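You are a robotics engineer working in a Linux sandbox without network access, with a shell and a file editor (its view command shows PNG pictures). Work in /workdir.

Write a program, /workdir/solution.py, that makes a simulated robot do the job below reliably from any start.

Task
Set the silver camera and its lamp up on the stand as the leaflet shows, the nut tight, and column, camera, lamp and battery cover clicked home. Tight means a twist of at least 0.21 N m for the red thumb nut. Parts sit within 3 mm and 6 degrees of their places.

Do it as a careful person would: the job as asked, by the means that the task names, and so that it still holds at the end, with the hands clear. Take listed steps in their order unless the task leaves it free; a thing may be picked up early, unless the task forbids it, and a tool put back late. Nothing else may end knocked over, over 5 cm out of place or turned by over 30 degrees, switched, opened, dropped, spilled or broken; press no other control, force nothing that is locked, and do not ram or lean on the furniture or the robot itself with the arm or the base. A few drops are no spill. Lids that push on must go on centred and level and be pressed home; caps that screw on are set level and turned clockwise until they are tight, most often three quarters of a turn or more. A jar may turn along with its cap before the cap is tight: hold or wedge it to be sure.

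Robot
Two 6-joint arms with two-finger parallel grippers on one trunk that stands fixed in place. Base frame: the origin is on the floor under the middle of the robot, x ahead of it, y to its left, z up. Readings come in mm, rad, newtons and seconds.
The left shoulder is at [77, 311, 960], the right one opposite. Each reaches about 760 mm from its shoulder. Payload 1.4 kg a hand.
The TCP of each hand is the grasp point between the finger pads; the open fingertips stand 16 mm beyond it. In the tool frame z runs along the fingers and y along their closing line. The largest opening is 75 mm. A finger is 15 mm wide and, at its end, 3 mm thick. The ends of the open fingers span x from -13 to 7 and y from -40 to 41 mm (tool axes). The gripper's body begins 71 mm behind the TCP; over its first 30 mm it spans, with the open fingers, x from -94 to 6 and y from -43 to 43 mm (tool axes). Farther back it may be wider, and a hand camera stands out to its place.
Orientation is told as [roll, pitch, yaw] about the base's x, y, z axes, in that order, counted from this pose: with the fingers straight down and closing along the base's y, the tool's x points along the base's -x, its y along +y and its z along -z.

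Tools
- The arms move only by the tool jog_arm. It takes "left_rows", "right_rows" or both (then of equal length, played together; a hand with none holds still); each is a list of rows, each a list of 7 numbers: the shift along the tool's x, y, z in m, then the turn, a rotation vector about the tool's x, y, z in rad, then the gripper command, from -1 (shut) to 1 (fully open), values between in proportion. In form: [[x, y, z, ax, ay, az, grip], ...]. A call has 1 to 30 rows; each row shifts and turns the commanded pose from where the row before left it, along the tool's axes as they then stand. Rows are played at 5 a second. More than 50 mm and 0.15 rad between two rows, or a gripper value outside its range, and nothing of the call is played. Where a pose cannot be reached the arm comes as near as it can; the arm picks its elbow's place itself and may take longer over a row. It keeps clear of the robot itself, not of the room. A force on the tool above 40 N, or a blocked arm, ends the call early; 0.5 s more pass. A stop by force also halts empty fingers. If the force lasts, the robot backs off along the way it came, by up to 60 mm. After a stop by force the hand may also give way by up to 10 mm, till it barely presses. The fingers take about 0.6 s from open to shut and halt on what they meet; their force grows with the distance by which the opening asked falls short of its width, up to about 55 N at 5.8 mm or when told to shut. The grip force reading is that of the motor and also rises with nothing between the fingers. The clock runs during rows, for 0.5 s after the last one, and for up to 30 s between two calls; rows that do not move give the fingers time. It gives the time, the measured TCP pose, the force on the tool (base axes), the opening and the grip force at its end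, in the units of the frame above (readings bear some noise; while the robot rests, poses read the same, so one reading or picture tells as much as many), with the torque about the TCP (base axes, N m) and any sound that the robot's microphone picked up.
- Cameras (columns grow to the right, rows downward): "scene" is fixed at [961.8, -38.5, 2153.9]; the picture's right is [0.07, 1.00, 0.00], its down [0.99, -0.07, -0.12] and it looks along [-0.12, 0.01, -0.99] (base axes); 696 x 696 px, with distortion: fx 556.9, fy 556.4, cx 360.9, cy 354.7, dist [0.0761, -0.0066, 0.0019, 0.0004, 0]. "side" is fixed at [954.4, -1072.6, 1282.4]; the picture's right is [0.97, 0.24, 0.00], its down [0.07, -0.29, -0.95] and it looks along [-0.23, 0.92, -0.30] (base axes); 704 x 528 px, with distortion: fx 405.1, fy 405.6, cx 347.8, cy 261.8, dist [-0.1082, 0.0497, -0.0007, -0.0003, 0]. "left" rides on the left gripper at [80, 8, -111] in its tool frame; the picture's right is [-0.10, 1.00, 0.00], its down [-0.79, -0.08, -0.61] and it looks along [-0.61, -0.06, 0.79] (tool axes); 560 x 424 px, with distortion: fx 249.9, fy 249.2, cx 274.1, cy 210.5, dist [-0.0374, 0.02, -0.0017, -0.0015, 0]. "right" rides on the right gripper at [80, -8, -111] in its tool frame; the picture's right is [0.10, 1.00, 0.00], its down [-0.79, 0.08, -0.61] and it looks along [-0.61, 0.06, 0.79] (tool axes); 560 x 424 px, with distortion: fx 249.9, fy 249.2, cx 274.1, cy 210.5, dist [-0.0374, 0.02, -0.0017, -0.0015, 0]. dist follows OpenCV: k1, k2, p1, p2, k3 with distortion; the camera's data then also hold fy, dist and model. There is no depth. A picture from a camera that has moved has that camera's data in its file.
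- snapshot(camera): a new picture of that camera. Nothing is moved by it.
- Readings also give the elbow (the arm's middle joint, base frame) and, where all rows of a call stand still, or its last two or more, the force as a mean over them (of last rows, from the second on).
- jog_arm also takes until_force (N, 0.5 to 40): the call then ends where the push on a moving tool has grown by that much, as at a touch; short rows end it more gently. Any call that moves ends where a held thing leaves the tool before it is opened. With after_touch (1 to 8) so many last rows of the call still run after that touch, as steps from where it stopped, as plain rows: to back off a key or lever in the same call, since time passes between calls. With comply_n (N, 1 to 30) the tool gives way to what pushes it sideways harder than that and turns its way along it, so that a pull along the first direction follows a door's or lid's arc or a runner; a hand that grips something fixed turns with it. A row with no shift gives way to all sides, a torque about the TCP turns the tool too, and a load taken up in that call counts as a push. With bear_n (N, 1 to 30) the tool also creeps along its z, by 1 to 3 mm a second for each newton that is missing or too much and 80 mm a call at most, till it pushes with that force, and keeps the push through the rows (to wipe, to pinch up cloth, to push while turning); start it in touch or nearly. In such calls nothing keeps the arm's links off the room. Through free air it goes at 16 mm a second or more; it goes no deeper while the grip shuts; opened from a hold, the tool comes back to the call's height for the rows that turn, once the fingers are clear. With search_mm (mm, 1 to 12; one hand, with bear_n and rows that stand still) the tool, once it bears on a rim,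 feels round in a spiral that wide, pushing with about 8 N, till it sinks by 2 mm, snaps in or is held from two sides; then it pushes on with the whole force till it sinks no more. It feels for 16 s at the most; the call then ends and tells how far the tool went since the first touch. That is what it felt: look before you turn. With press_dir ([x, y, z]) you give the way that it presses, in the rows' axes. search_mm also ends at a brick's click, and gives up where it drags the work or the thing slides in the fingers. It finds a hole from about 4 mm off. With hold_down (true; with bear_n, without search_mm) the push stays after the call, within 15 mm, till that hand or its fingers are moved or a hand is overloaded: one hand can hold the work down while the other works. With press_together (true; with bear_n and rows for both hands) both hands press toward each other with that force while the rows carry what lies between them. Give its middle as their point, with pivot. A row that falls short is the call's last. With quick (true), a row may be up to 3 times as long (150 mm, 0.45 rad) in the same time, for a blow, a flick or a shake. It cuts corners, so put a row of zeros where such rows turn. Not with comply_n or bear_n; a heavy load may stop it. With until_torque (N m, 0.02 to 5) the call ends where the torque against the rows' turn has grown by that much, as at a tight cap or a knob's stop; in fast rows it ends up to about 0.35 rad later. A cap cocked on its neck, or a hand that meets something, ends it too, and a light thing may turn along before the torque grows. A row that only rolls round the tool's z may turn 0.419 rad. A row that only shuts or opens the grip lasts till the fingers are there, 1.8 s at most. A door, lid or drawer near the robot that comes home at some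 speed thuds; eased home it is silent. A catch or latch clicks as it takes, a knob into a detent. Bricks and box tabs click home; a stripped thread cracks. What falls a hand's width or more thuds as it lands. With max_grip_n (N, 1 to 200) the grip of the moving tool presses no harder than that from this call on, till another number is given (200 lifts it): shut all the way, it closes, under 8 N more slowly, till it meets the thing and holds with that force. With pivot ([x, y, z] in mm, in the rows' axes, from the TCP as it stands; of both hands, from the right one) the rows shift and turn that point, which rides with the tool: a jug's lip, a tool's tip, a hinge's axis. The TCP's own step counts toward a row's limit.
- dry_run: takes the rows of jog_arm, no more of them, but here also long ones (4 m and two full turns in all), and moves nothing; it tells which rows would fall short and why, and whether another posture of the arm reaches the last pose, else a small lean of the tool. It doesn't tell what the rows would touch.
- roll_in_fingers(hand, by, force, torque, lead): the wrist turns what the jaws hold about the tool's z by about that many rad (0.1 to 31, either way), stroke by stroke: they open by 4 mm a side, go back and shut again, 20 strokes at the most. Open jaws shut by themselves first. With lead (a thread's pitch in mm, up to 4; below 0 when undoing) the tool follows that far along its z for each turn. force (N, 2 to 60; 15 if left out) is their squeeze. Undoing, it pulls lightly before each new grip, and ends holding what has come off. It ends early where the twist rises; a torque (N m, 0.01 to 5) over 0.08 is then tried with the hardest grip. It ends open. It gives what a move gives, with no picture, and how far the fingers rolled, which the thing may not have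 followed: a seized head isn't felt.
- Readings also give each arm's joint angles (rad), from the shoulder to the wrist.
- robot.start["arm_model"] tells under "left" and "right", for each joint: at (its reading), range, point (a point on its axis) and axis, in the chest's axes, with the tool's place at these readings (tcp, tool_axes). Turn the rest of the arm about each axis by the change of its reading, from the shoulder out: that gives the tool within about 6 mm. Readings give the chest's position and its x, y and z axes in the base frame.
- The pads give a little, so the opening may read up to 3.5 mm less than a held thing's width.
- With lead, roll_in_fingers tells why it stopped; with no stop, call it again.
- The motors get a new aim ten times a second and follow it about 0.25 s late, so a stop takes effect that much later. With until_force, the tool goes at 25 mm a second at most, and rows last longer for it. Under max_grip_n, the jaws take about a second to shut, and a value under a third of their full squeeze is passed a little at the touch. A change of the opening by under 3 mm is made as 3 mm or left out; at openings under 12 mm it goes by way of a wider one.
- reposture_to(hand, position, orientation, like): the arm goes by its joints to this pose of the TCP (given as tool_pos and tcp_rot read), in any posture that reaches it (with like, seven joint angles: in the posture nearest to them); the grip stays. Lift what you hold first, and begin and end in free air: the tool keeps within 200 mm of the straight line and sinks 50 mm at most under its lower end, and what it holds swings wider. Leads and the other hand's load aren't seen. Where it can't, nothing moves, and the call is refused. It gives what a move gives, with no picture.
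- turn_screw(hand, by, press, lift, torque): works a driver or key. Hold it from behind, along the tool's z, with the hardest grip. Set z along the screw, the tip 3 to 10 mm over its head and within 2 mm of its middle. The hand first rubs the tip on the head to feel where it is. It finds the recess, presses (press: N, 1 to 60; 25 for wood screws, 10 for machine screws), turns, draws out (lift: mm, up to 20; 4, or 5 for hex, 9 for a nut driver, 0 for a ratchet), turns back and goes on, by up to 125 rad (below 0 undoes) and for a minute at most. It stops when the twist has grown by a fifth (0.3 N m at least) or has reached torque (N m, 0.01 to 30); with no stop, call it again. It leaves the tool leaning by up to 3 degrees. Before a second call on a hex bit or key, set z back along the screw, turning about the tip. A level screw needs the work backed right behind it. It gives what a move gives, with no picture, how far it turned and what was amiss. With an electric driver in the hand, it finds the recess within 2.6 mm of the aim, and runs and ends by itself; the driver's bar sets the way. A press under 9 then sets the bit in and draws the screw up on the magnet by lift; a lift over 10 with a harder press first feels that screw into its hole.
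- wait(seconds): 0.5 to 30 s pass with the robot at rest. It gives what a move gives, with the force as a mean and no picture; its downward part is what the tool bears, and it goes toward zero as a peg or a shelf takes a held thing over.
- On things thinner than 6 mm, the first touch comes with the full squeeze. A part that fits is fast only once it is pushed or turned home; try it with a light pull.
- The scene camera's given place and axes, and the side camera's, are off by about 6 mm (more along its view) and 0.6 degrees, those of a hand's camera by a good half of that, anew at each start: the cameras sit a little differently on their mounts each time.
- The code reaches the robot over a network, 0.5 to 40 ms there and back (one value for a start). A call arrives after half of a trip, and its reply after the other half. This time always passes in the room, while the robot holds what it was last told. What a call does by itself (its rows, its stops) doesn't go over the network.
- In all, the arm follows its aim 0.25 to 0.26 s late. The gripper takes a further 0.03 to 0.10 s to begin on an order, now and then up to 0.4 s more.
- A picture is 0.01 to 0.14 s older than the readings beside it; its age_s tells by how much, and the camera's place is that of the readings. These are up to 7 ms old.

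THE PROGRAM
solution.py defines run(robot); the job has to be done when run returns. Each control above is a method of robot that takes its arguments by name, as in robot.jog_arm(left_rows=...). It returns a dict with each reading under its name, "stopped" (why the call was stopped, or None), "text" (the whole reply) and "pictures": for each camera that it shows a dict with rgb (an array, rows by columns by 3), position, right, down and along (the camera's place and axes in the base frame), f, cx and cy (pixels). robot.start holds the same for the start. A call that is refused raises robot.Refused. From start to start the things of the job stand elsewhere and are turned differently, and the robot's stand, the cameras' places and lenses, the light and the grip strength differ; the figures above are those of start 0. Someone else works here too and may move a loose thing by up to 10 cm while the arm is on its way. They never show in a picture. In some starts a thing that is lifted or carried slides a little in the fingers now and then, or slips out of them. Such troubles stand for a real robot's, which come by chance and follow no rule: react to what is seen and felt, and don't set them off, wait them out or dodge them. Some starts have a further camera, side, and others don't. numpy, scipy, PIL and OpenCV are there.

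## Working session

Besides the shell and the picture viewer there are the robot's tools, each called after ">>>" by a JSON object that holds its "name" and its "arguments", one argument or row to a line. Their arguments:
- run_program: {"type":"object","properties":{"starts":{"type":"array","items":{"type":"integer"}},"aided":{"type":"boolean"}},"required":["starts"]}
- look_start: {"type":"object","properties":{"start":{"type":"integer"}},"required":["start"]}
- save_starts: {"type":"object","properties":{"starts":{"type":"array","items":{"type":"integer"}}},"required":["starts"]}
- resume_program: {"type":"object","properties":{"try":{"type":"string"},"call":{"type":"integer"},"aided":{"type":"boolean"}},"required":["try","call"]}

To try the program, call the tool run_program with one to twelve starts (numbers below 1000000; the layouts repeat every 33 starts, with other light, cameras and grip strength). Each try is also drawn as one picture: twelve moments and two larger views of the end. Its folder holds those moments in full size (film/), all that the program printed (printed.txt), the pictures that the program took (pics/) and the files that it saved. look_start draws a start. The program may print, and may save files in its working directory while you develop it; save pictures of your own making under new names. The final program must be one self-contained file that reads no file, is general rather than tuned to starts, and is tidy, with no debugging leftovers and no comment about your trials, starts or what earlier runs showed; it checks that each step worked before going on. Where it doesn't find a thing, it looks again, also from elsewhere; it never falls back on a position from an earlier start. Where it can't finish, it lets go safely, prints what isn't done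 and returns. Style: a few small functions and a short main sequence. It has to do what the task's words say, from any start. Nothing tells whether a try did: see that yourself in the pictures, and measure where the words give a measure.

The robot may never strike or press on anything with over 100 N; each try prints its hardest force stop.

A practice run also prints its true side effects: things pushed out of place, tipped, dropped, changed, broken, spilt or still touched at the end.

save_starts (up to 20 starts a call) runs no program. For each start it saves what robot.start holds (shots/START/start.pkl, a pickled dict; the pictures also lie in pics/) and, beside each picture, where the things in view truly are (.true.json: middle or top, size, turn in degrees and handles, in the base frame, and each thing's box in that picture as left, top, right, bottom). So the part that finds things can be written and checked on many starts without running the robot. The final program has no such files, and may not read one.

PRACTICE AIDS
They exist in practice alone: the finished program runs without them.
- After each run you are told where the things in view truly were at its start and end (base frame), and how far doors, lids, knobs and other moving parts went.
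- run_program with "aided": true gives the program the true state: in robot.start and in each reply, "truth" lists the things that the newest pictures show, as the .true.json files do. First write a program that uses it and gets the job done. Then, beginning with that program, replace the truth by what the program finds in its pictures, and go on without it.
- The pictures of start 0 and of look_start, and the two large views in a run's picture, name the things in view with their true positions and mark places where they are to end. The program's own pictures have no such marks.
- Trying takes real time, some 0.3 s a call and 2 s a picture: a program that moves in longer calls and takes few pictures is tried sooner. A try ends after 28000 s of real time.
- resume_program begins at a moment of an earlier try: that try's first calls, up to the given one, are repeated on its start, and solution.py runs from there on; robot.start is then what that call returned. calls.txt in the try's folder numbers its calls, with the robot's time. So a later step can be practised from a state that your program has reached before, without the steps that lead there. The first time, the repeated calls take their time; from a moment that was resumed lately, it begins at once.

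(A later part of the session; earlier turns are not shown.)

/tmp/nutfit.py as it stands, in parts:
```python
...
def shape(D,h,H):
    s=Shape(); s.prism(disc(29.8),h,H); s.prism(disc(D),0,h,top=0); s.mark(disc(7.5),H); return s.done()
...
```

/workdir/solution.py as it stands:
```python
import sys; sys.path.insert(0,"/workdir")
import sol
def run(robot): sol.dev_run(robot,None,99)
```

View /workdir/v/a.png

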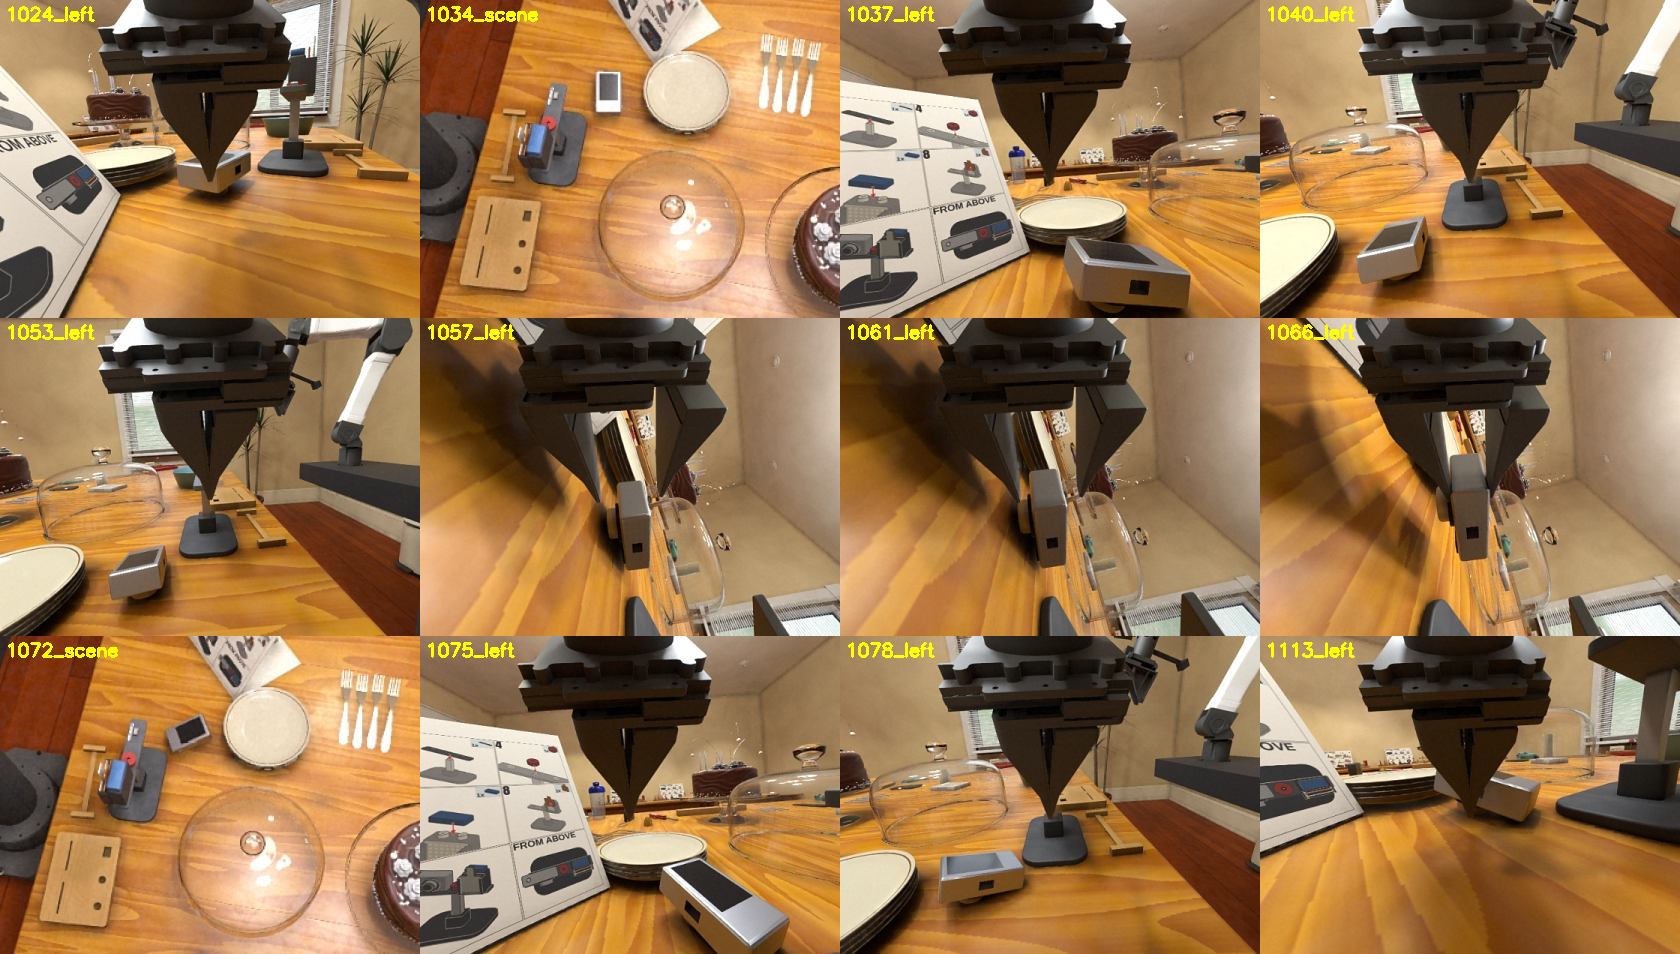

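```bash
cd /workdir && rm -f v/a.png; python - <<'E'
import cv2,numpy as np
d='runs/083_start152/pics/'
ims=[]
for n in ['1123_scene','1182_scene','1225_scene','1269_scene','1313_scene','1355_scene','1399_scene','1443_scene','1110_left','1164_left','1168_left','1172_left','1175_left','1217_left','1221_left','1261_left']:
    im=cv2.imread(d+n+'.png')
    if 'scene' not in n: im=im[::-1,::-1]
    else:
        h,w=im.shape[:2]; im=im[h//3:h//3+w*3//12*1, w//4:w//4+w//3]
    im=cv2.resize(np.ascontiguousarray(im),(400,300),interpolation=cv2.INTER_AREA); cv2.putText(im,n,(5,20),0,.6,(0,255,255),2); ims.append(im)
cv2.imwrite('v/a.png',np.vstack([np.hstack(ims[i:i+4]) for i in range(0,16,4)]))
E
cat src/m_survey.py; cat src/d_parts.py
```

```text
# ---------------------------------------------------------------- the survey

WORK_AREA, ROOM_AREA = np.array([220, 760, -520, 560]), np.array([250, 950, -750, 750])
CELLS = np.array(list(itertools.product(range(280, 700, 50), range(-450, 480, 50), [TABLE + 12])), float)
VIEWPOINTS = np.array([shift(x, y, z) @ turn(Z, azimuth) @ turn(Y, -tilt) @ FINGERS_DOWN for x, y, z, azimuth, tilt in
                       RANDOM.uniform([230, -450, 870, -130, -25], [650, 450, 1010, 130, 60], (4000, 5))])
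UNSEEN_THINGS = block(100, 2000, -1500, 1500, 0, TABLE + 60)
CONVINCING, PASSABLE = .46, .28
FINDABLE = ('foot', 'holder', 'bracket', 'lamp', 'camera', 'cover', 'nut', 'battery')


def overhead(bench):
    picture = bench.snapshot('scene')
    bench.fit_group(picture, bench.scene, SURE)
    return View(picture, bench.scene.place(), bench.hands())


def find_scenery(bench):
    """Find the large things that only stand in the way."""
    view, bench.scenery = overhead(bench), []
    for name in BYSTANDERS:
        bench.scenery += [(SHAPES[name], T) for score, T in find(view, KINDS[name], SHAPES[name], ROOM_AREA, bench.around())[:1] if score > .3]


def look_for(bench, view, parts, area, least):
    """Search a view for parts, the large ones first, and note roughly where they are."""
    for large in (True, False):
        wanted = {p: bench.whole(p) for p in parts if (p.shape.radius > 80) == large}
        others = bench.around(*wanted)
        for part, (score, T) in find_all(view, wanted, area, others, least).items():
            log('   found', part.name, '%.2f' % score, T[:3, 3])
            shape, old = wanted[part], part.place()
            if part.known == MISSING or score > .1 + max(rate(view, part.kind, shape, old, lying(part.name, shape, old, 3, 2), others)[0], .2):
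                part.lay(T, ROUGH)


def look_again(bench, part, views, ghosts):
    """Search all views so far once more for a part, but not at the poses where it was wrongly taken to be."""
    shape, others = bench.whole(part), bench.around(part)
    offers = [offer for view in views for offer in find(view, part.kind, shape, view.near(WORK_AREA), others, ghosts)[:1]]
    score, T = max(offers, key=first_item, default=(0, None))
    if score > .25:
        log('   found', part.name, '%.2f' % score, T[:3, 3], 'again')
        part.lay(T, ROUGH)


def worth(point, eyes):
    """How much eyes at these places would learn about something at the point."""
    rays = eyes - point
    return np.minimum(230 ** 2 / (rays ** 2).sum(-1), 1.3) * np.interp(unit(rays)[..., 2], [.25, .5, .88, .97], [0, 1, 1, .6])


def novelty(point, eyes, views):
    """What is left of their worth after the given views."""
    left = np.ones(len(eyes))
    for view in views:
        left *= 1 - min(worth(point, view.eye), 1) * np.exp(6 * (unit(eyes - point) @ unit(view.eye - point) - 1))
    return left


def views_of(bench, views, point, *but):
    """The views that show a point, the best first, and what they are worth together."""
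    views = sorted((v for v in views if v.shows(point[None], bench.around(*but))[0]), key=lambda v: -worth(point, v.eye))
    return views, sum(worth(point, v.eye) * novelty(point, v.eye[None], views[:i])[0] for i, v in enumerate(views))


def wants(bench, views):
    """The points that need more looking at: how much more, the views of them so far, and what may hide them."""
    targets = [(p.centre(), 2.2 if p.name in ('bracket', 'lamp', 'camera') else 1.3, 1, [p]) for p in bench.kit.values() if p.known == ROUGH]
    if any(p.known == MISSING for p in bench.kit.values()):
        free = np.min([shape.gap(apply(inv(T), CELLS)) for shape, T, _ in bench.around()] + [CELLS[:, 2]], 0) > -5
        targets += [(cell, 1, .06, []) for cell in CELLS[free]]
    return [(point, weight, need - had, old, bench.around(*but)) for point, need, weight, but in targets
            for old, had in [views_of(bench, views, point, *but)] if had < need]


def best_viewpoint(bench, views, lens, tried):
    """The arm and posture from which most of what is wanted can be seen, or None."""
    options, targets = [], wants(bench, views)
    for arm in bench.arms:
        q, slack = arm.solve(VIEWPOINTS)
        some = np.setdiff1d(np.flatnonzero(slack > .15), tried)
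        cameras, gain = VIEWPOINTS[some] @ arm.camera.T, np.zeros(len(some))
        eyes, mount = cameras[:, :3, 3], View(lens[arm], arm.camera.T, [(shape, T, 8) for shape, T in gripper(np.eye(4), arm.opening)])
        for point, weight, lack, old, others in targets:
            seen = mount.shows(np.einsum('nji,nj->ni', VIEWPOINTS[some, :3, :3], point - VIEWPOINTS[some, :3, 3]), [], 45)
            for shape, T, _ in others:
                seen[seen] = ~shape.hides(apply(inv(T), point), apply(inv(T), eyes[seen]), 0)
            gain += seen * weight * np.minimum(worth(point, eyes) * novelty(point, eyes, old), lack + .3)
        best = np.argsort(-gain)[:200]
        room = clearance(carrying(arm, q[some[best]]), obstacles(bench, arm.held) + [UNSEEN_THINGS], 50)
        options += [(gain[i] * (.4 if arm.held else 1), arm, some[i], q[some[i]]) for i in best[room > 42][:1]]
    gain, *choice = max(options, key=lambda option: option[0], default=[0])
    return choice if gain > .06 else None


def lettering(view, T):
    """How much lighter the bracket, at the pose T in the camera's frame, is along its lettered front than along its back."""
    picture, rows = view.picture, [np.array([(x, y, 9.3) for x in np.r_[-78:-47, 48:79]]) for y in (-12, 12)]
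    pixels = np.array([picture.project(apply(T, row)) for row in rows])
    seen = picture.inside(pixels).all(0) & ~np.any([SHAPES['bracket'].hides(inv(T)[:3, 3], row + Z, 0) for row in rows], 0)
    front, rear = np.log(picture.read(picture.rgb.min(2), pixels) + 4)
    return seen @ np.clip(front - rear, -.5, .5) * unit(inv(T)[:3, 3])[2].clip(min=0) ** 2


def judge(bench, part, start, views):
    """The merit of the pose, at or near the start, that best explains all views of a part, and that pose."""
    shape, others, poses, verdicts = bench.whole(part), bench.around(part), [start], []
    centre = apply(start, part.shape.middle)
    views = views_of(bench, views, centre, part)[0][:4]
    for view in views[:3]:
        for _, T in find(view, part.kind, shape, np.repeat(centre[:2], 2) + [-24, 25] * 2, others)[:4]:
            if all(abs(apply(T, shape.corners) - apply(other, shape.corners)).max() > 5 for other in poses):
                poses.append(T)
    for T in poses:
        fits = [view.locate(shape, T, lying(part.name, shape, T, 2, 1.5) / 2 + spread(1.2, 1.2, 1.2, .7, .7, .7), others) for view in views]
        amounts, merits = np.array([(0, 0)] + [(fit.amount, fit.merit) for fit in fits if fit]).T
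        letters = sum(lettering(view, fit.T) for view, fit in zip(views, fits) if fit) if part.name == 'bracket' else 0
        shown = max((showing(view, shape, fit) for view, fit in zip(views, fits) if fit and fit.amount), default=0)
        verdicts.append((amounts @ (merits - .25) + 2 * letters, shown * amounts @ merits / (amounts.sum() + 1)))
    best = max(range(len(poses)), key=verdicts.__getitem__)
    log('   judge', part.name, len(views), 'best', best, *['%.0f/%.2f' % v for v in sorted(verdicts)[::-1][:3]], poses[best][:3, 3])
    return verdicts[best][1], poses[best]


def confirm(bench, part, starts, views, least):
    """Settle a part at the best pose near these starts if that has the least merit, else count it missing."""
    merit, T = max((judge(bench, part, start, views) for start in starts), key=first_item)
    if part.parent and merit > PASSABLE and T is starts[0]:
        part.known = SURE
    elif merit > least:
        part.lay(T, SURE)
        bench.spots.append(part.centre()[:2])
    else:
        part.lay(T, MISSING)


def survey(bench):
    """Find every part that is missing or in doubt: from above, then with the hand cameras from several sides."""
    def having(known):
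        return [p for p in bench.kit.values() if p.known == known]

    if len(having(SURE)) == len(bench.kit):
        return
    for arm in bench.arms:
        park(bench, arm)
    above, views, tried, ghosts = overhead(bench), [], [], collections.defaultdict(list)
    look_for(bench, above, [p for p in having(MISSING) + having(ROUGH) if p.name in FINDABLE], WORK_AREA, .13)
    lens, choice = {arm: Picture(bench.robot.start['pictures'][arm.side]) for arm in bench.arms}, True
    while having(ROUGH) or having(MISSING) and choice:
        choice = len(tried) < 30 and best_viewpoint(bench, views, lens, tried)
        if choice:
            arm, index, q = choice
            tried.append(index)
            with contextlib.suppress(Trouble):
                park(bench, arm.other)
                go(bench, arm, q, [UNSEEN_THINGS])
                views += [view for view in [bench.look(arm, True)] if view.placed]
                for view in views[-1:]:
                    look_for(bench, view, having(MISSING), view.near(WORK_AREA), .25)
        unfinished = [point for point, *_ in wants(bench, views)] if choice and len(tried) % 10 else []
        for part in having(ROUGH):
            if not any(np.allclose(point, part.centre()) for point in unfinished):
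                confirm(bench, part, [part.place()], views, CONVINCING)
                if part.known == MISSING:
                    ghosts[part.name].append(part.place())
                    if len(ghosts[part.name]) < 6:
                        look_again(bench, part, [above] + views, ghosts[part.name])
    for part in having(MISSING):
        if ghosts[part.name]:
            confirm(bench, part, ghosts[part.name], views, PASSABLE + .08 * (part.name in ROUND))
# ---------------------------------------------------------------- the parts (origin bottom centre, z up, front -y)

TABLE = 760
FRONT, BACK, UNDER = turn(X, 90), turn(X, -90) @ turn(Z, 180), turn(X, 180)


def foot_shape(s):
    s.prism(rect(180, 110, 29.4), 0, 13, bevel=3.8, bottom=.4)
    s.prism(rect(44, 35.7, 4.6), 13, 45, bottom=.5)
    s.mark(rect(22.6, 16.6), 45)


def column_shape(s):
    s.prism(rect(22, 16), 0, 110.2)
    s.prism(rect(16.1, 11.2), 110.2, 117, bevel=.5)
    s.prism(disc(5.6), 117, 130)


def bracket_shape(s):
    s.prism(rect(200, 36, 6), 0, 9.1, bevel=1.6)
    s.mark(rect(16.6, 11.6), 9.1)
    for x in (-68, 60):
        s.prism(rect(16, 10, 0, x), 9.1, 15.6, top=.5, bottom=.5, sides=.5)
        s.mark(rect(13.2, 7.2, 0, x), 17, shade=1)


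def nut_shape(s):
    s.prism(disc(29.8), 3.8, 16.8)
    s.prism(disc(23), 0, 3.8, top=0)
    s.mark(disc(7.5), 16.8)


def lamp_shape(s):
    s.prism(rect(69.8, 29, 0, 0, .4), 0, 70, bevel=3.9)
    for side in (-1, 1):
        s.mark(disc(16.6, 15 * side), 70)
        s.prism(rect(3.5, 20.5, 0, 34.7 * side, -22.9), 0, 62)
        for y, thick in ((-24, 4), (-31.5, 3)):
            s.prism(rect(5, thick, 0, 30.5 * side, y), 4.3, 60.5, top=0, bottom=0, sides=.3)
    s.prism(rect(66, 19, 0, 0, -23.6), 0, 4.3, sides=0, top=.3)
    s.mark(rect(16.8, 10.9), 0, UNDER)


def camera_shape(s):
    s.prism(rect(96.5, 31.4), 0, 57.7, bevel=5.8)
    s.mark(rect(62.4, 44, 0, -10.1, 28.8), 15.3, BACK)
    s.prism(disc(43.9, 11.7, 27.3), 15.7, 19.8, FRONT)
    s.prism(disc(32.7, 11.7, 27.3), 19.8, 28.7, FRONT)
    s.mark(rect(17.2, 10.8), 0, UNDER)
    s.mark(rect(15.7, 32.4, 0, -35.7, 23.3), 16.2, FRONT)
    s.prism(disc(10.2, -33), 57.7, 60, top=.5, bottom=.5)


def cover_shape(s):
    s.prism(rect(58.3, 26.2, 3.5), 0, 13.6, bevel=2.5)
    s.mark(rect(53, 21.4), 0, UNDER, weight=1, lean=3)


def battery_shape(s):
    s.prism(disc(13.8), 0, 34.7, top=.4)
    s.prism(disc(13.8), 34.7, 48.3, bottom=0)


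def filter_shape(s, top=83):
    s.prism(rect(64, 3), 0, 63.4)
    s.prism(rect(21.1, 3), 63.4, top, bottom=0)


def diffuser_shape(s):
    filter_shape(s, 100)


def holder_shape(s):
    s.prism(rect(190, 140, 8), 0, 22, bevel=1.3, bottom=.5)
    for x in (0, 55):
        s.mark(disc(16.3, x, 45), 22)


def rings(*sizes):
    return np.concatenate([np.c_[disc(diameter), [z] * 20] for diameter, z in sizes])


def bowl_shape(s):
    s.solid(rings((184, 0), (220, 81)))
    s.mark(disc(216, n=40), 82, shade=0)


def plates_shape(s):
    s.solid(rings((200, 0), (200, 33)))
    s.mark(disc(198, n=40), 34, shade=1)


def dome_shape(s):
    s.solid(rings((300, 0), (300, 90), (260, 140), (160, 170), (40, 204)))
    s.mark(disc(292, n=60), 88, shade=0, weight=1)
    s.mark(disc(45), 184, shade=0, weight=4)
    s.glass = True


def leaflet_shape(s):
    s.prism(rect(420, 306, 0, 0, 153), -2, 0, shift(y=-96) @ turn(X, 60), bottom=0, sides=0)
    s.prism(rect(420, 193), 0, 2, bottom=0, sides=0)
    s.solid(np.r_[box_corners(-130, 130, -85, 96, 0, 0), box_corners(-130, 130, 10, 15, 170, 170)])


def make(build):
    shape = Shape()
    build(shape)
    return shape.done()


SHAPES = {build.__name__[:-6]: make(build) for build in (
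    foot_shape, column_shape, bracket_shape, nut_shape, lamp_shape, camera_shape, cover_shape, battery_shape,
    filter_shape, diffuser_shape, holder_shape, bowl_shape, plates_shape, dome_shape, leaflet_shape)}

# For each thing: its colour, the turn after which it looks the same, and how it may lie (tilt, height of its support).
UP = [(np.eye(4), 0)]
FACES = [(turn(X, 90), 0), (turn(X, -90), 0)]
SIDES = [(turn(Y, 90), 0), (turn(Y, -90), 0)]
LEANING = [(np.eye(4), 14), (turn(X, 30), 0), (turn(X, -30), 0), (turn(X, 15), 2), (turn(X, -15), 2)]
TIPPED = [(turn(Y, -15.5) @ turn(X, 90), 0)]
OVERTURNED = [(UNDER, 0)]
Kind = collections.namedtuple('Kind', 'name tone period rests')
KINDS = {kind[0]: Kind(*kind) for kind in (
    ('leaflet', 'grey', 360, UP), ('plates', 'grey', 0, UP), ('bowl', 'teal', 0, UP), ('dome', 'wood', 0, UP),
    ('foot', 'dark', 360, UP), ('holder', 'wood', 360, UP), ('bracket', 'grey', 360, UP + LEANING),
    ('lamp', 'dark', 360, UP + FACES), ('camera', 'grey', 360, UP + FACES + TIPPED), ('cover', 'blue', 360, UP + OVERTURNED + FACES[:1]),
    ('nut', 'red', 360, UP), ('battery', 'green', 360, UP + FACES[:1]),
    ('column', 'any', 360, UP + FACES[:1] + SIDES[:1]), ('filter', 'amber', 360, FACES[:1]), ('diffuser', 'grey', 360, FACES[:1]))}
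AFTER_A_FALL = dict(lamp=SIDES + OVERTURNED, camera=SIDES + OVERTURNED, nut=FACES[:1] + OVERTURNED,
                    bracket=OVERTURNED + [(turn(X, 150), 0), (turn(X, -150), 0)])
ROUND = {'nut': 18, 'battery': 18}
SHEETS = ('filter', 'diffuser')
BYSTANDERS = ('leaflet', 'plates', 'bowl', 'dome')
IN_HOLDER = dict(column=shift(-60, 45, 6), filter=shift(-45, -36, 6), diffuser=shift(45, -33.5, 6))
```

View /workdir/v/a.png

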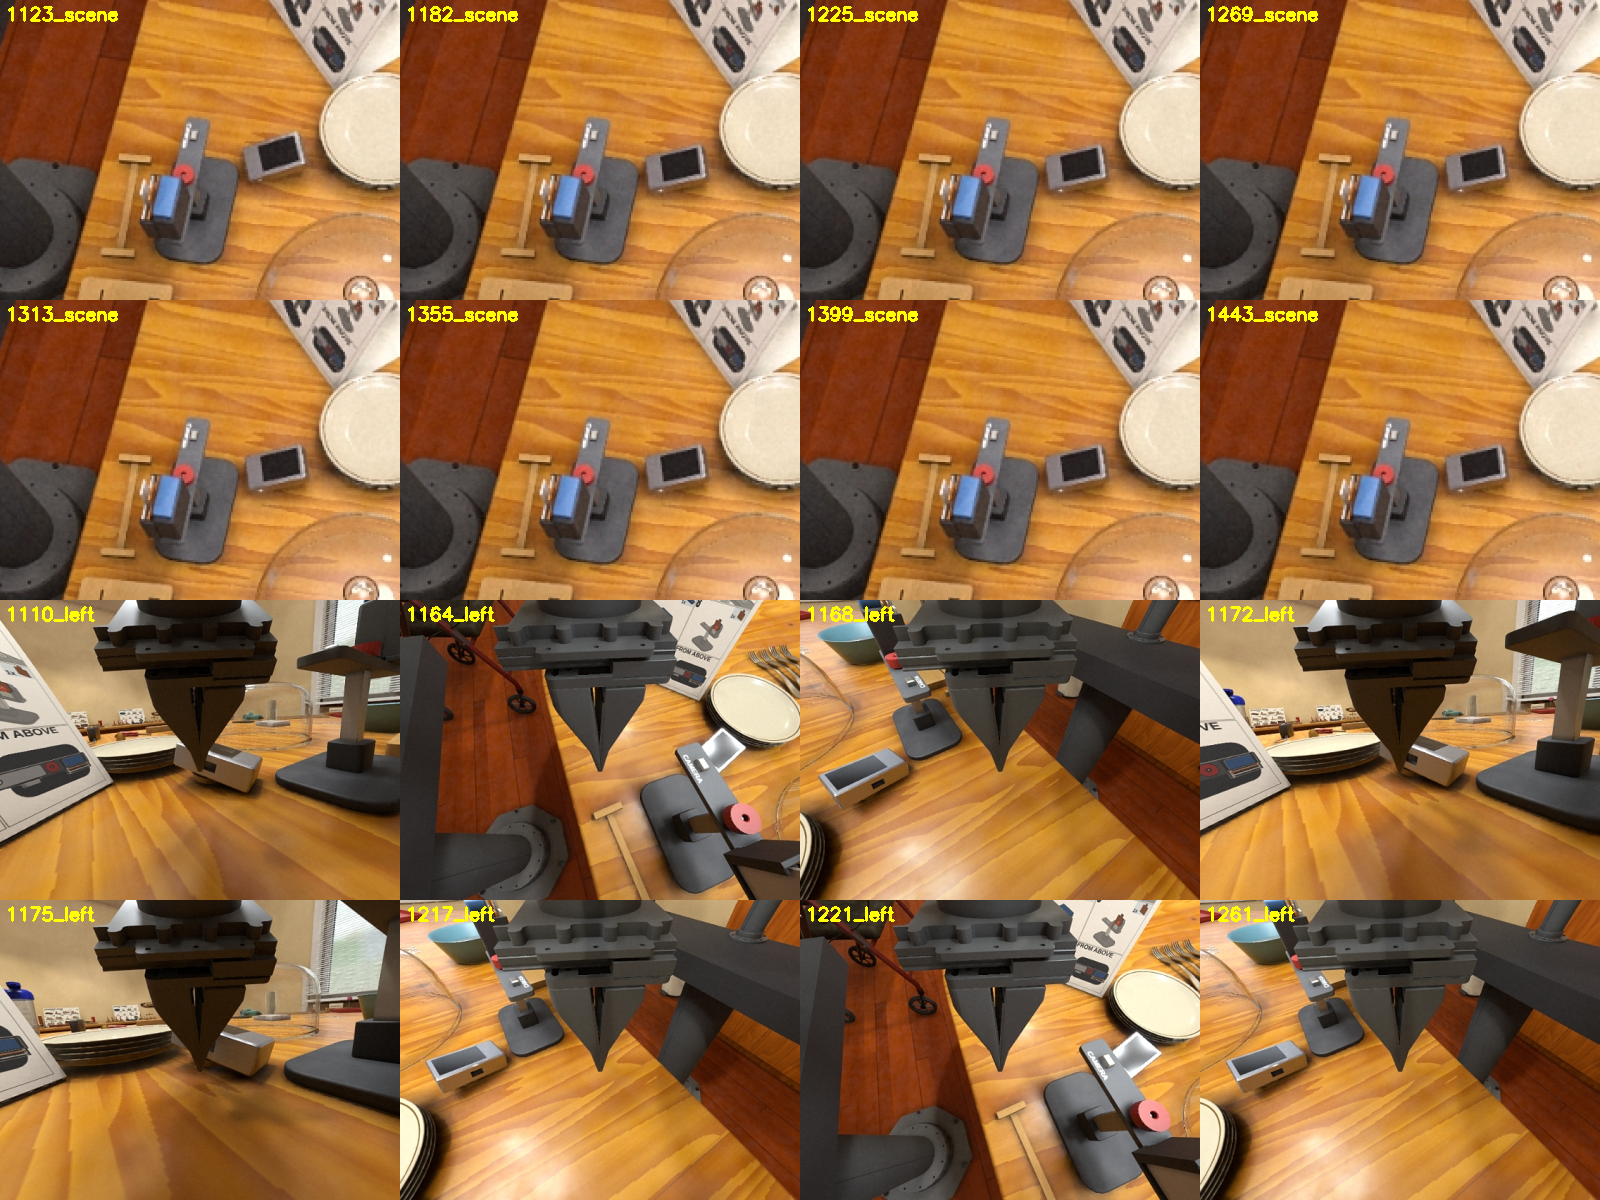

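```bash
cd /workdir && sed -n 80,140p sol.py; cat t31.py | head -50; cat src/i_world.py
```

```text
    for o in (B,*B.arms): o.robot=None
    name=os.getcwd().split('/')[-1][:3]+'_'+label
    pickle.dump((B,extra,_CALLS[0],_N[0]),open(f'/workdir/ck/{name}.pkl','wb')); log('CHECKPOINT',name,'call',_CALLS[0])
    for o in (B,*B.arms): o.robot=r
def load(robot,name):
    B,extra,_CALLS[0],_N[0]=pickle.load(open(f'/workdir/ck/{name}.pkl','rb'))
    for o in (B,*B.arms): o.robot=robot
    for p in B.kit.values(): p.shape=SHAPES[p.name]; p.kind=getattr(p,'kind',KINDS[p.name]); p.misses=getattr(p,'misses',np.empty((0,3)))
    for a in B.arms: a.failures=0
    B.scenery=[(next(SHAPES[n] for n in BYSTANDERS if SHAPES[n].corners.shape==sh.corners.shape and np.allclose(SHAPES[n].corners,sh.corners)),T) for sh,T in B.scenery]
    for s in extra[0]: s.guided=s.part.name!='cover'
    return (B,*extra)
def dev_run(robot,resume=None,last=99):
    robot=Spy(robot)
    if resume:
        B,seats,k0=load(robot,resume)
        robot.start['pictures']={c:robot.snapshot(camera=c)['pictures'][c] for c in ('left','right','scene')}
        if os.path.exists('/workdir/HOOK'): exec(open('/workdir/HOOK').read(),dict(globals(),B=B,seats=seats))
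    else:
        B=Bench(robot); seats=seats_of(B.kit); k0=-1; find_scenery(B); survey(B); report(B)
    steps=[(install,seat) for seat in seats]; steps.insert(3,(fasten,seats[2]))
    for k in range(k0,min(len(steps),last+1)):
        if k>k0 or not resume: save(B,'%d_%d'%(start_no(),k),seats,k)
        log('==== STEP',k,'call',_CALLS[0],time.strftime('%X'),'MB',resource.getrusage(0).ru_maxrss//1024)
        if not persist(B,*(steps[k] if k>=0 else (make_room,seats))): print('GAVE UP at step',k); break
    with contextlib.suppress(Trouble): hands_off(B)
    log('END call',_CALLS[0],time.strftime('%X'))
VERBOSE=False
def tell(B,seat,label):
    B.robot.snapshot(camera='scene'); t={NAMES.get(x['name']):x for x in (B.robot.truth or [])}
    if seat.part.name in t and seat.base.name in t:
        a,b=t[seat.part.name],t[seat.base.name]; d=turn(Z,-b['yaw'])[:3,:3]@(np.array(a['centre'])-b['centre'])+seat.base.shape.middle-apply(seat.T,seat.part.shape.middle)
        log('  TRUTH',label,inv(seat.T)[:3,:3]@d,'yaw',a['yaw']-b['yaw'],'tilt',a['tilt'],'| believed',sc(inv(seat.place())@seat.part.place()))
if os.path.exists('/workdir/TELL'):
    _sd,_lu=slide_down,line_up
    def slide_down(arm,seat,h):
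        r=_sd(arm,seat,h); tell(_B[0],seat,'slid'); return r
    def line_up(B,arm,seat,h,look):
        _B[:]=[B]; r=_lu(B,arm,seat,h,look)
        if look: tell(B,seat,'lined')
        return r
    _B=[]
import sol,glob,sys,io,contextlib,multiprocessing as mp
from sol import *
sol.log=lambda *a:None
def one(f):
    n=f[3:-4]
    try:
        B,seats,k=load(None,n); seat=seats[k-1]
        r=plan_route(B,seat); return n,seat.part.name,[(h.arm.side[0],int(h.width)) for h in r]
    except Exception as e: return n,'ERR',repr(e)[:40]
fs=sorted(glob.glob('ck/0[5-7]*_[89].pkl'))[-110:]
with mp.Pool(4) as p: R=p.map(one,fs)
import collections
print(collections.Counter((r[1],str(r[2])) for r in R))
# ---------------------------------------------------------------- the bench as the robot knows it

ON_TABLE = spread(1, 1, .1, .05, .05, 1)
IN_PLAY = spread(.1, .1, 0, 0, 0, 1.2)
IN_SLOT = spread(1, 1, .3, 2.5, 2.5, 1)
FIT_FLOOR = spread(.12, .12, .12, .1, .1, .1)
MISSING, ROUGH, SURE = range(3)


class Part(Frame):
    def __init__(self, belief, name):
        super().__init__(belief, None, np.eye(4), np.zeros((6, 6)))
        self.name, self.shape, self.kind = name, SHAPES[name], KINDS[name]
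        self.known, self.seat, self.misses = MISSING, None, np.empty((0, 3))

    def centre(self):
        return apply(self.place(), self.shape.middle)

    def root(self):
        return self.parent.root() if isinstance(self.parent, Part) else self

    def missed_from(self, eyes):
        """How often taking the part has failed with the hand's camera at about these places."""
        return np.exp(-(cdist(eyes, self.misses) / 60) ** 2).sum(1)

    def sliding(self, slid):
        """The spread of a held part that may have slid by about so many mm between the pads. A pinched sheet keeps to their plane."""
        give = (.3 + slid / 5) * (.15 if self.parent.width == PINCH else 1)
        return adjoint(inv(self.T)) @ spread(slid, .3 * give, slid, give, 2.5 * slid, give) @ adjoint(inv(self.T)).T

    def jostle(self, length):
        """Allow that the part, with what it stands on, has been pushed by about so many mm."""
        root = self.root()
        root.loosen(root.sliding(length / 3) if root.parent else lying(root.name, root.shape, root.T, length, length * .8))
        if root.name == 'holder':
            self.loosen(IN_SLOT)

    def lay(self, T, known):
        """Put the part on the table; once found, it may be knocked over. The foot's front is taken to be the side that faces the robot."""
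        if self.name == 'foot' and T[0, 1] < 0:
            T = T @ turn(Z, 180)
        self.reset(None, T, lying(self.name, self.shape, T, 3, 2))
        self.known = known
        if known == SURE:
            self.kind = self.kind._replace(rests=KINDS[self.name].rests + AFTER_A_FALL.get(self.name, []))


def coloured(picture, part, T, others):
    """Whether a red or blue part, at the pose T in the camera's frame, has its colour wherever the picture is light enough to tell."""
    tone, points = part.kind.tone, apply(T, core(part.shape))
    pixels = picture.project(points[View(picture, np.eye(4), []).shows(points, others)])
    pixels = pixels[picture.pick(picture.rgb.max(2), pixels) > 55]
    return tone not in ('red', 'blue') or len(pixels) < 8 or picture.pick(picture.tone(tone), pixels).mean() > .12


class Bench:
    def __init__(self, robot):
        self.robot, self.belief, self.scenery, self.spots = robot, Belief(), [], []
        trunk = Frame(self.belief, None, np.eye(4), spread(8, 8, .1, .01, .01, .6))
        self.arms = self.left, self.right = [Arm(robot, trunk, side) for side in ('left', 'right')]
        self.left.other, self.right.other = self.right, self.left
        self.kit = {key: Part(self.belief, key.rstrip('2')) for key in (
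            'foot holder bracket lamp camera cover nut battery battery2 column filter diffuser').split()}
        self.foot = self.kit['foot']
        self.scene = Frame(self.belief, None, Picture(robot.start['pictures']['scene']).told, spread(6, 6, 6, .3, .3, .5))
        for name, T in IN_HOLDER.items():
            self.kit[name].reset(self.kit['holder'], T, IN_SLOT)
            self.kit[name].known = SURE
        for arm in self.arms:
            self.fit_mount(arm, Picture(robot.start['pictures'][arm.side]))

    def known(self, least):
        return [p for p in self.kit.values() if min(p.known, p.root().known) >= least]

    @property
    def parts(self):
        return self.known(ROUGH)

    def touched(self):
        """Allow that the stand has shifted a little on the table, and that the bracket has turned in its play."""
        self.foot.loosen(ON_TABLE)
        if self.kit['bracket'].parent is self.foot:
            self.kit['bracket'].loosen(IN_PLAY)

    def whole(self, part):
        """The shape of a part with all that rides on it."""
        shape = Shape()
        for p in sorted(self.kit.values(), key=lambda p: p is not part):
            if p.rides_on(part):
                shape.add(p.shape, inv(part.place()) @ p.place())
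        return shape.done()

    def around(self, *but):
        """What may hide something, but for these parts and what rides on them."""
        return [(shape, T, 1) for shape, T in self.scenery] + [
            (p.shape, p.place(), 1) for p in self.parts if not any(p.rides_on(b) for b in but)]

    def fit_mount(self, arm, picture):
        """Find how the hand camera sits, from the outline of the fingers."""
        fingers = Shape()
        for shape, T in gripper(np.eye(4), arm.opening)[:2]:
            fingers.add(shape, T)
        fingers.done().solids = []
        prior, _, cov = self.belief.relative(arm.camera, arm)
        fit = locate(picture, fingers, prior, cov)
        if fit and fit.quality > .2:
            self.belief.measure(arm.camera, arm, fit.T, fit.info, fit.pull, FIT_FLOOR)

    def hands(self, own=None, *holders):
        """The hands and arms as things that hide others. Best known are a camera's own hand and the one that holds the part."""
        pieces = [(shape, T, 1.5 if arm in (own, *holders) else 6) for arm in self.arms for shape, T in gripper(arm.place(), arm.opening)]
        return pieces + [(shape, T, 0) for arm in self.arms if arm is not own for shape, T in body(arm)[3:]]

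    def occluders(self, camera, but):
        things = [(p.shape, p.place(), -.1 if p.parent in but or any(b.parent is p for b in but) else 1) for p in self.parts if p not in but]
        view = inv(camera.place())
        return [(shape, view @ T, margin) for shape, T, margin in self.hands(camera.parent, *[b.parent for b in but]) + things + self.around(*self.parts)]

    def snapshot(self, name):
        return Picture(self.robot.snapshot(camera=name)['pictures'][name])

    def fit_part(self, picture, camera, part):
        """Fit a part and tell whether it is there. One picture tells little of its distance; a held part may have slid.

        A pinched sheet shows edge-on to its own hand's camera, which so tells nothing of how it lies in its plane.
        """
        prior, _, cov = self.belief.relative(camera, part)
        others, ray = self.occluders(camera, [part]), np.r_[part.shape.middle - inv(prior)[:3, 3], 0, 0, 0]
        along = np.outer(unit(ray), unit(ray))
        held = isinstance(part.parent, Arm)
        edge_on = held and part.parent.camera is camera and part.parent.width == PINCH
        fit = locate(picture, part.shape, prior, cov + 2 * FIT_FLOOR, others)
        for slid in (4, 10) if fit and held and not edge_on else ():
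            across = np.linalg.inv(np.linalg.inv(cov + part.sliding(slid)) + along * 25 / slid ** 2)
            wider = fit.merit < .6 - slid / 40 and locate(picture, part.shape, prior, across, others)
            if wider and wider.amount > 25 and wider.quality > max(fit.merit + .15, .33) and coloured(picture, part, wider.T, others):
                log('   SLID', part.name, slid, '%.2f -> %.2f' % (fit.quality, wider.quality), sc(inv(prior) @ wider.T))
                part.loosen(part.sliding(slid))
                fit = wider
        good = (bool(fit) and fit.quality > .28 + .02 * max(20 - fit.amount, 0) and fit.amount > 10 and fit.surprise < 6
                and (held or fit.quality > .5 or coloured(picture, part, fit.T, others)))
        if fit and fit.amount and (not good or fit.surprise > 2 or part.parent): log('   fit', part.name, good, 'q %.2f n %d s %.1f' % (fit.quality, fit.amount, fit.surprise), twist_of(inv(prior) @ fit.T) / [1, 1, 1, DEG, DEG, DEG])
        if good:
            unseen = along * (ray @ ray) * (.2 / part.shape.radius) ** 2 + edge_on * spread(20, 0, 20, 0, 20, 0)
            self.belief.measure(camera, part, fit.T, fit.info, fit.pull, FIT_FLOOR + unseen)
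        return good

    def extents(self, picture, camera, parts):
        """How much of each part's outline a picture should show, the largest first."""
        sizes = {p: Outline(picture, p.shape, inv(camera.place()) @ p.place(), self.occluders(camera, [p])).weight.sum() for p in parts}
        return {p: sizes[p] for p in sorted(parts, key=sizes.get, reverse=True) if sizes[p] > 10}

    def fit_group(self, picture, camera, least=ROUGH):
        """Find the camera's rough place from all standing parts at once."""
        sizes = self.extents(picture, camera, [p for p in self.known(least) if not p.root().parent])
        if sum(sizes.values()) < 80:
            return False
        anchor, group = next(iter(sizes)), Shape()
        for p in sizes:
            group.add(p.shape, inv(anchor.place()) @ p.place())
        prior, _, cov = self.belief.relative(camera, anchor)
        fit = locate(picture, group.done(), prior, cov, self.occluders(camera, list(sizes)))
        if fit: log('   group', anchor.name, 'q %.2f n %d s %.1f' % (fit.quality, fit.amount, fit.surprise), twist_of(inv(prior) @ fit.T) / [1, 1, 1, DEG, DEG, DEG])
        if not fit or fit.quality < .2:
            return False
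        self.belief.measure(camera, anchor, fit.T, fit.info, fit.pull, spread(1.5, 1.5, 1.5, .5, .5, .5))
        return True

    def look(self, arm, group=False):
        """Take a picture and fit the parts in it. It returns the view, and doubts what should show but does not."""
        picture = self.snapshot(arm.side)
        placed = group and self.fit_group(picture, arm.camera)
        sizes = self.extents(picture, arm.camera, self.known(SURE))
        seen = [p for p in sizes if self.fit_part(picture, arm.camera, p)]
        for root in {p.root() for p in sizes if not p.root().parent}:
            expected, found = (sum(sizes[p] for p in some if p.root() is root) for some in (sizes, seen))
            if expected > 70 and found < .3 * expected:
                log('   DOUBT', root.name)
                root.known = ROUGH
        debug_picture(self, picture, arm.camera)
        view = View(picture, arm.camera.place(), self.hands(arm))
        view.seen, view.placed = seen, placed or bool(seen)
        return view
```

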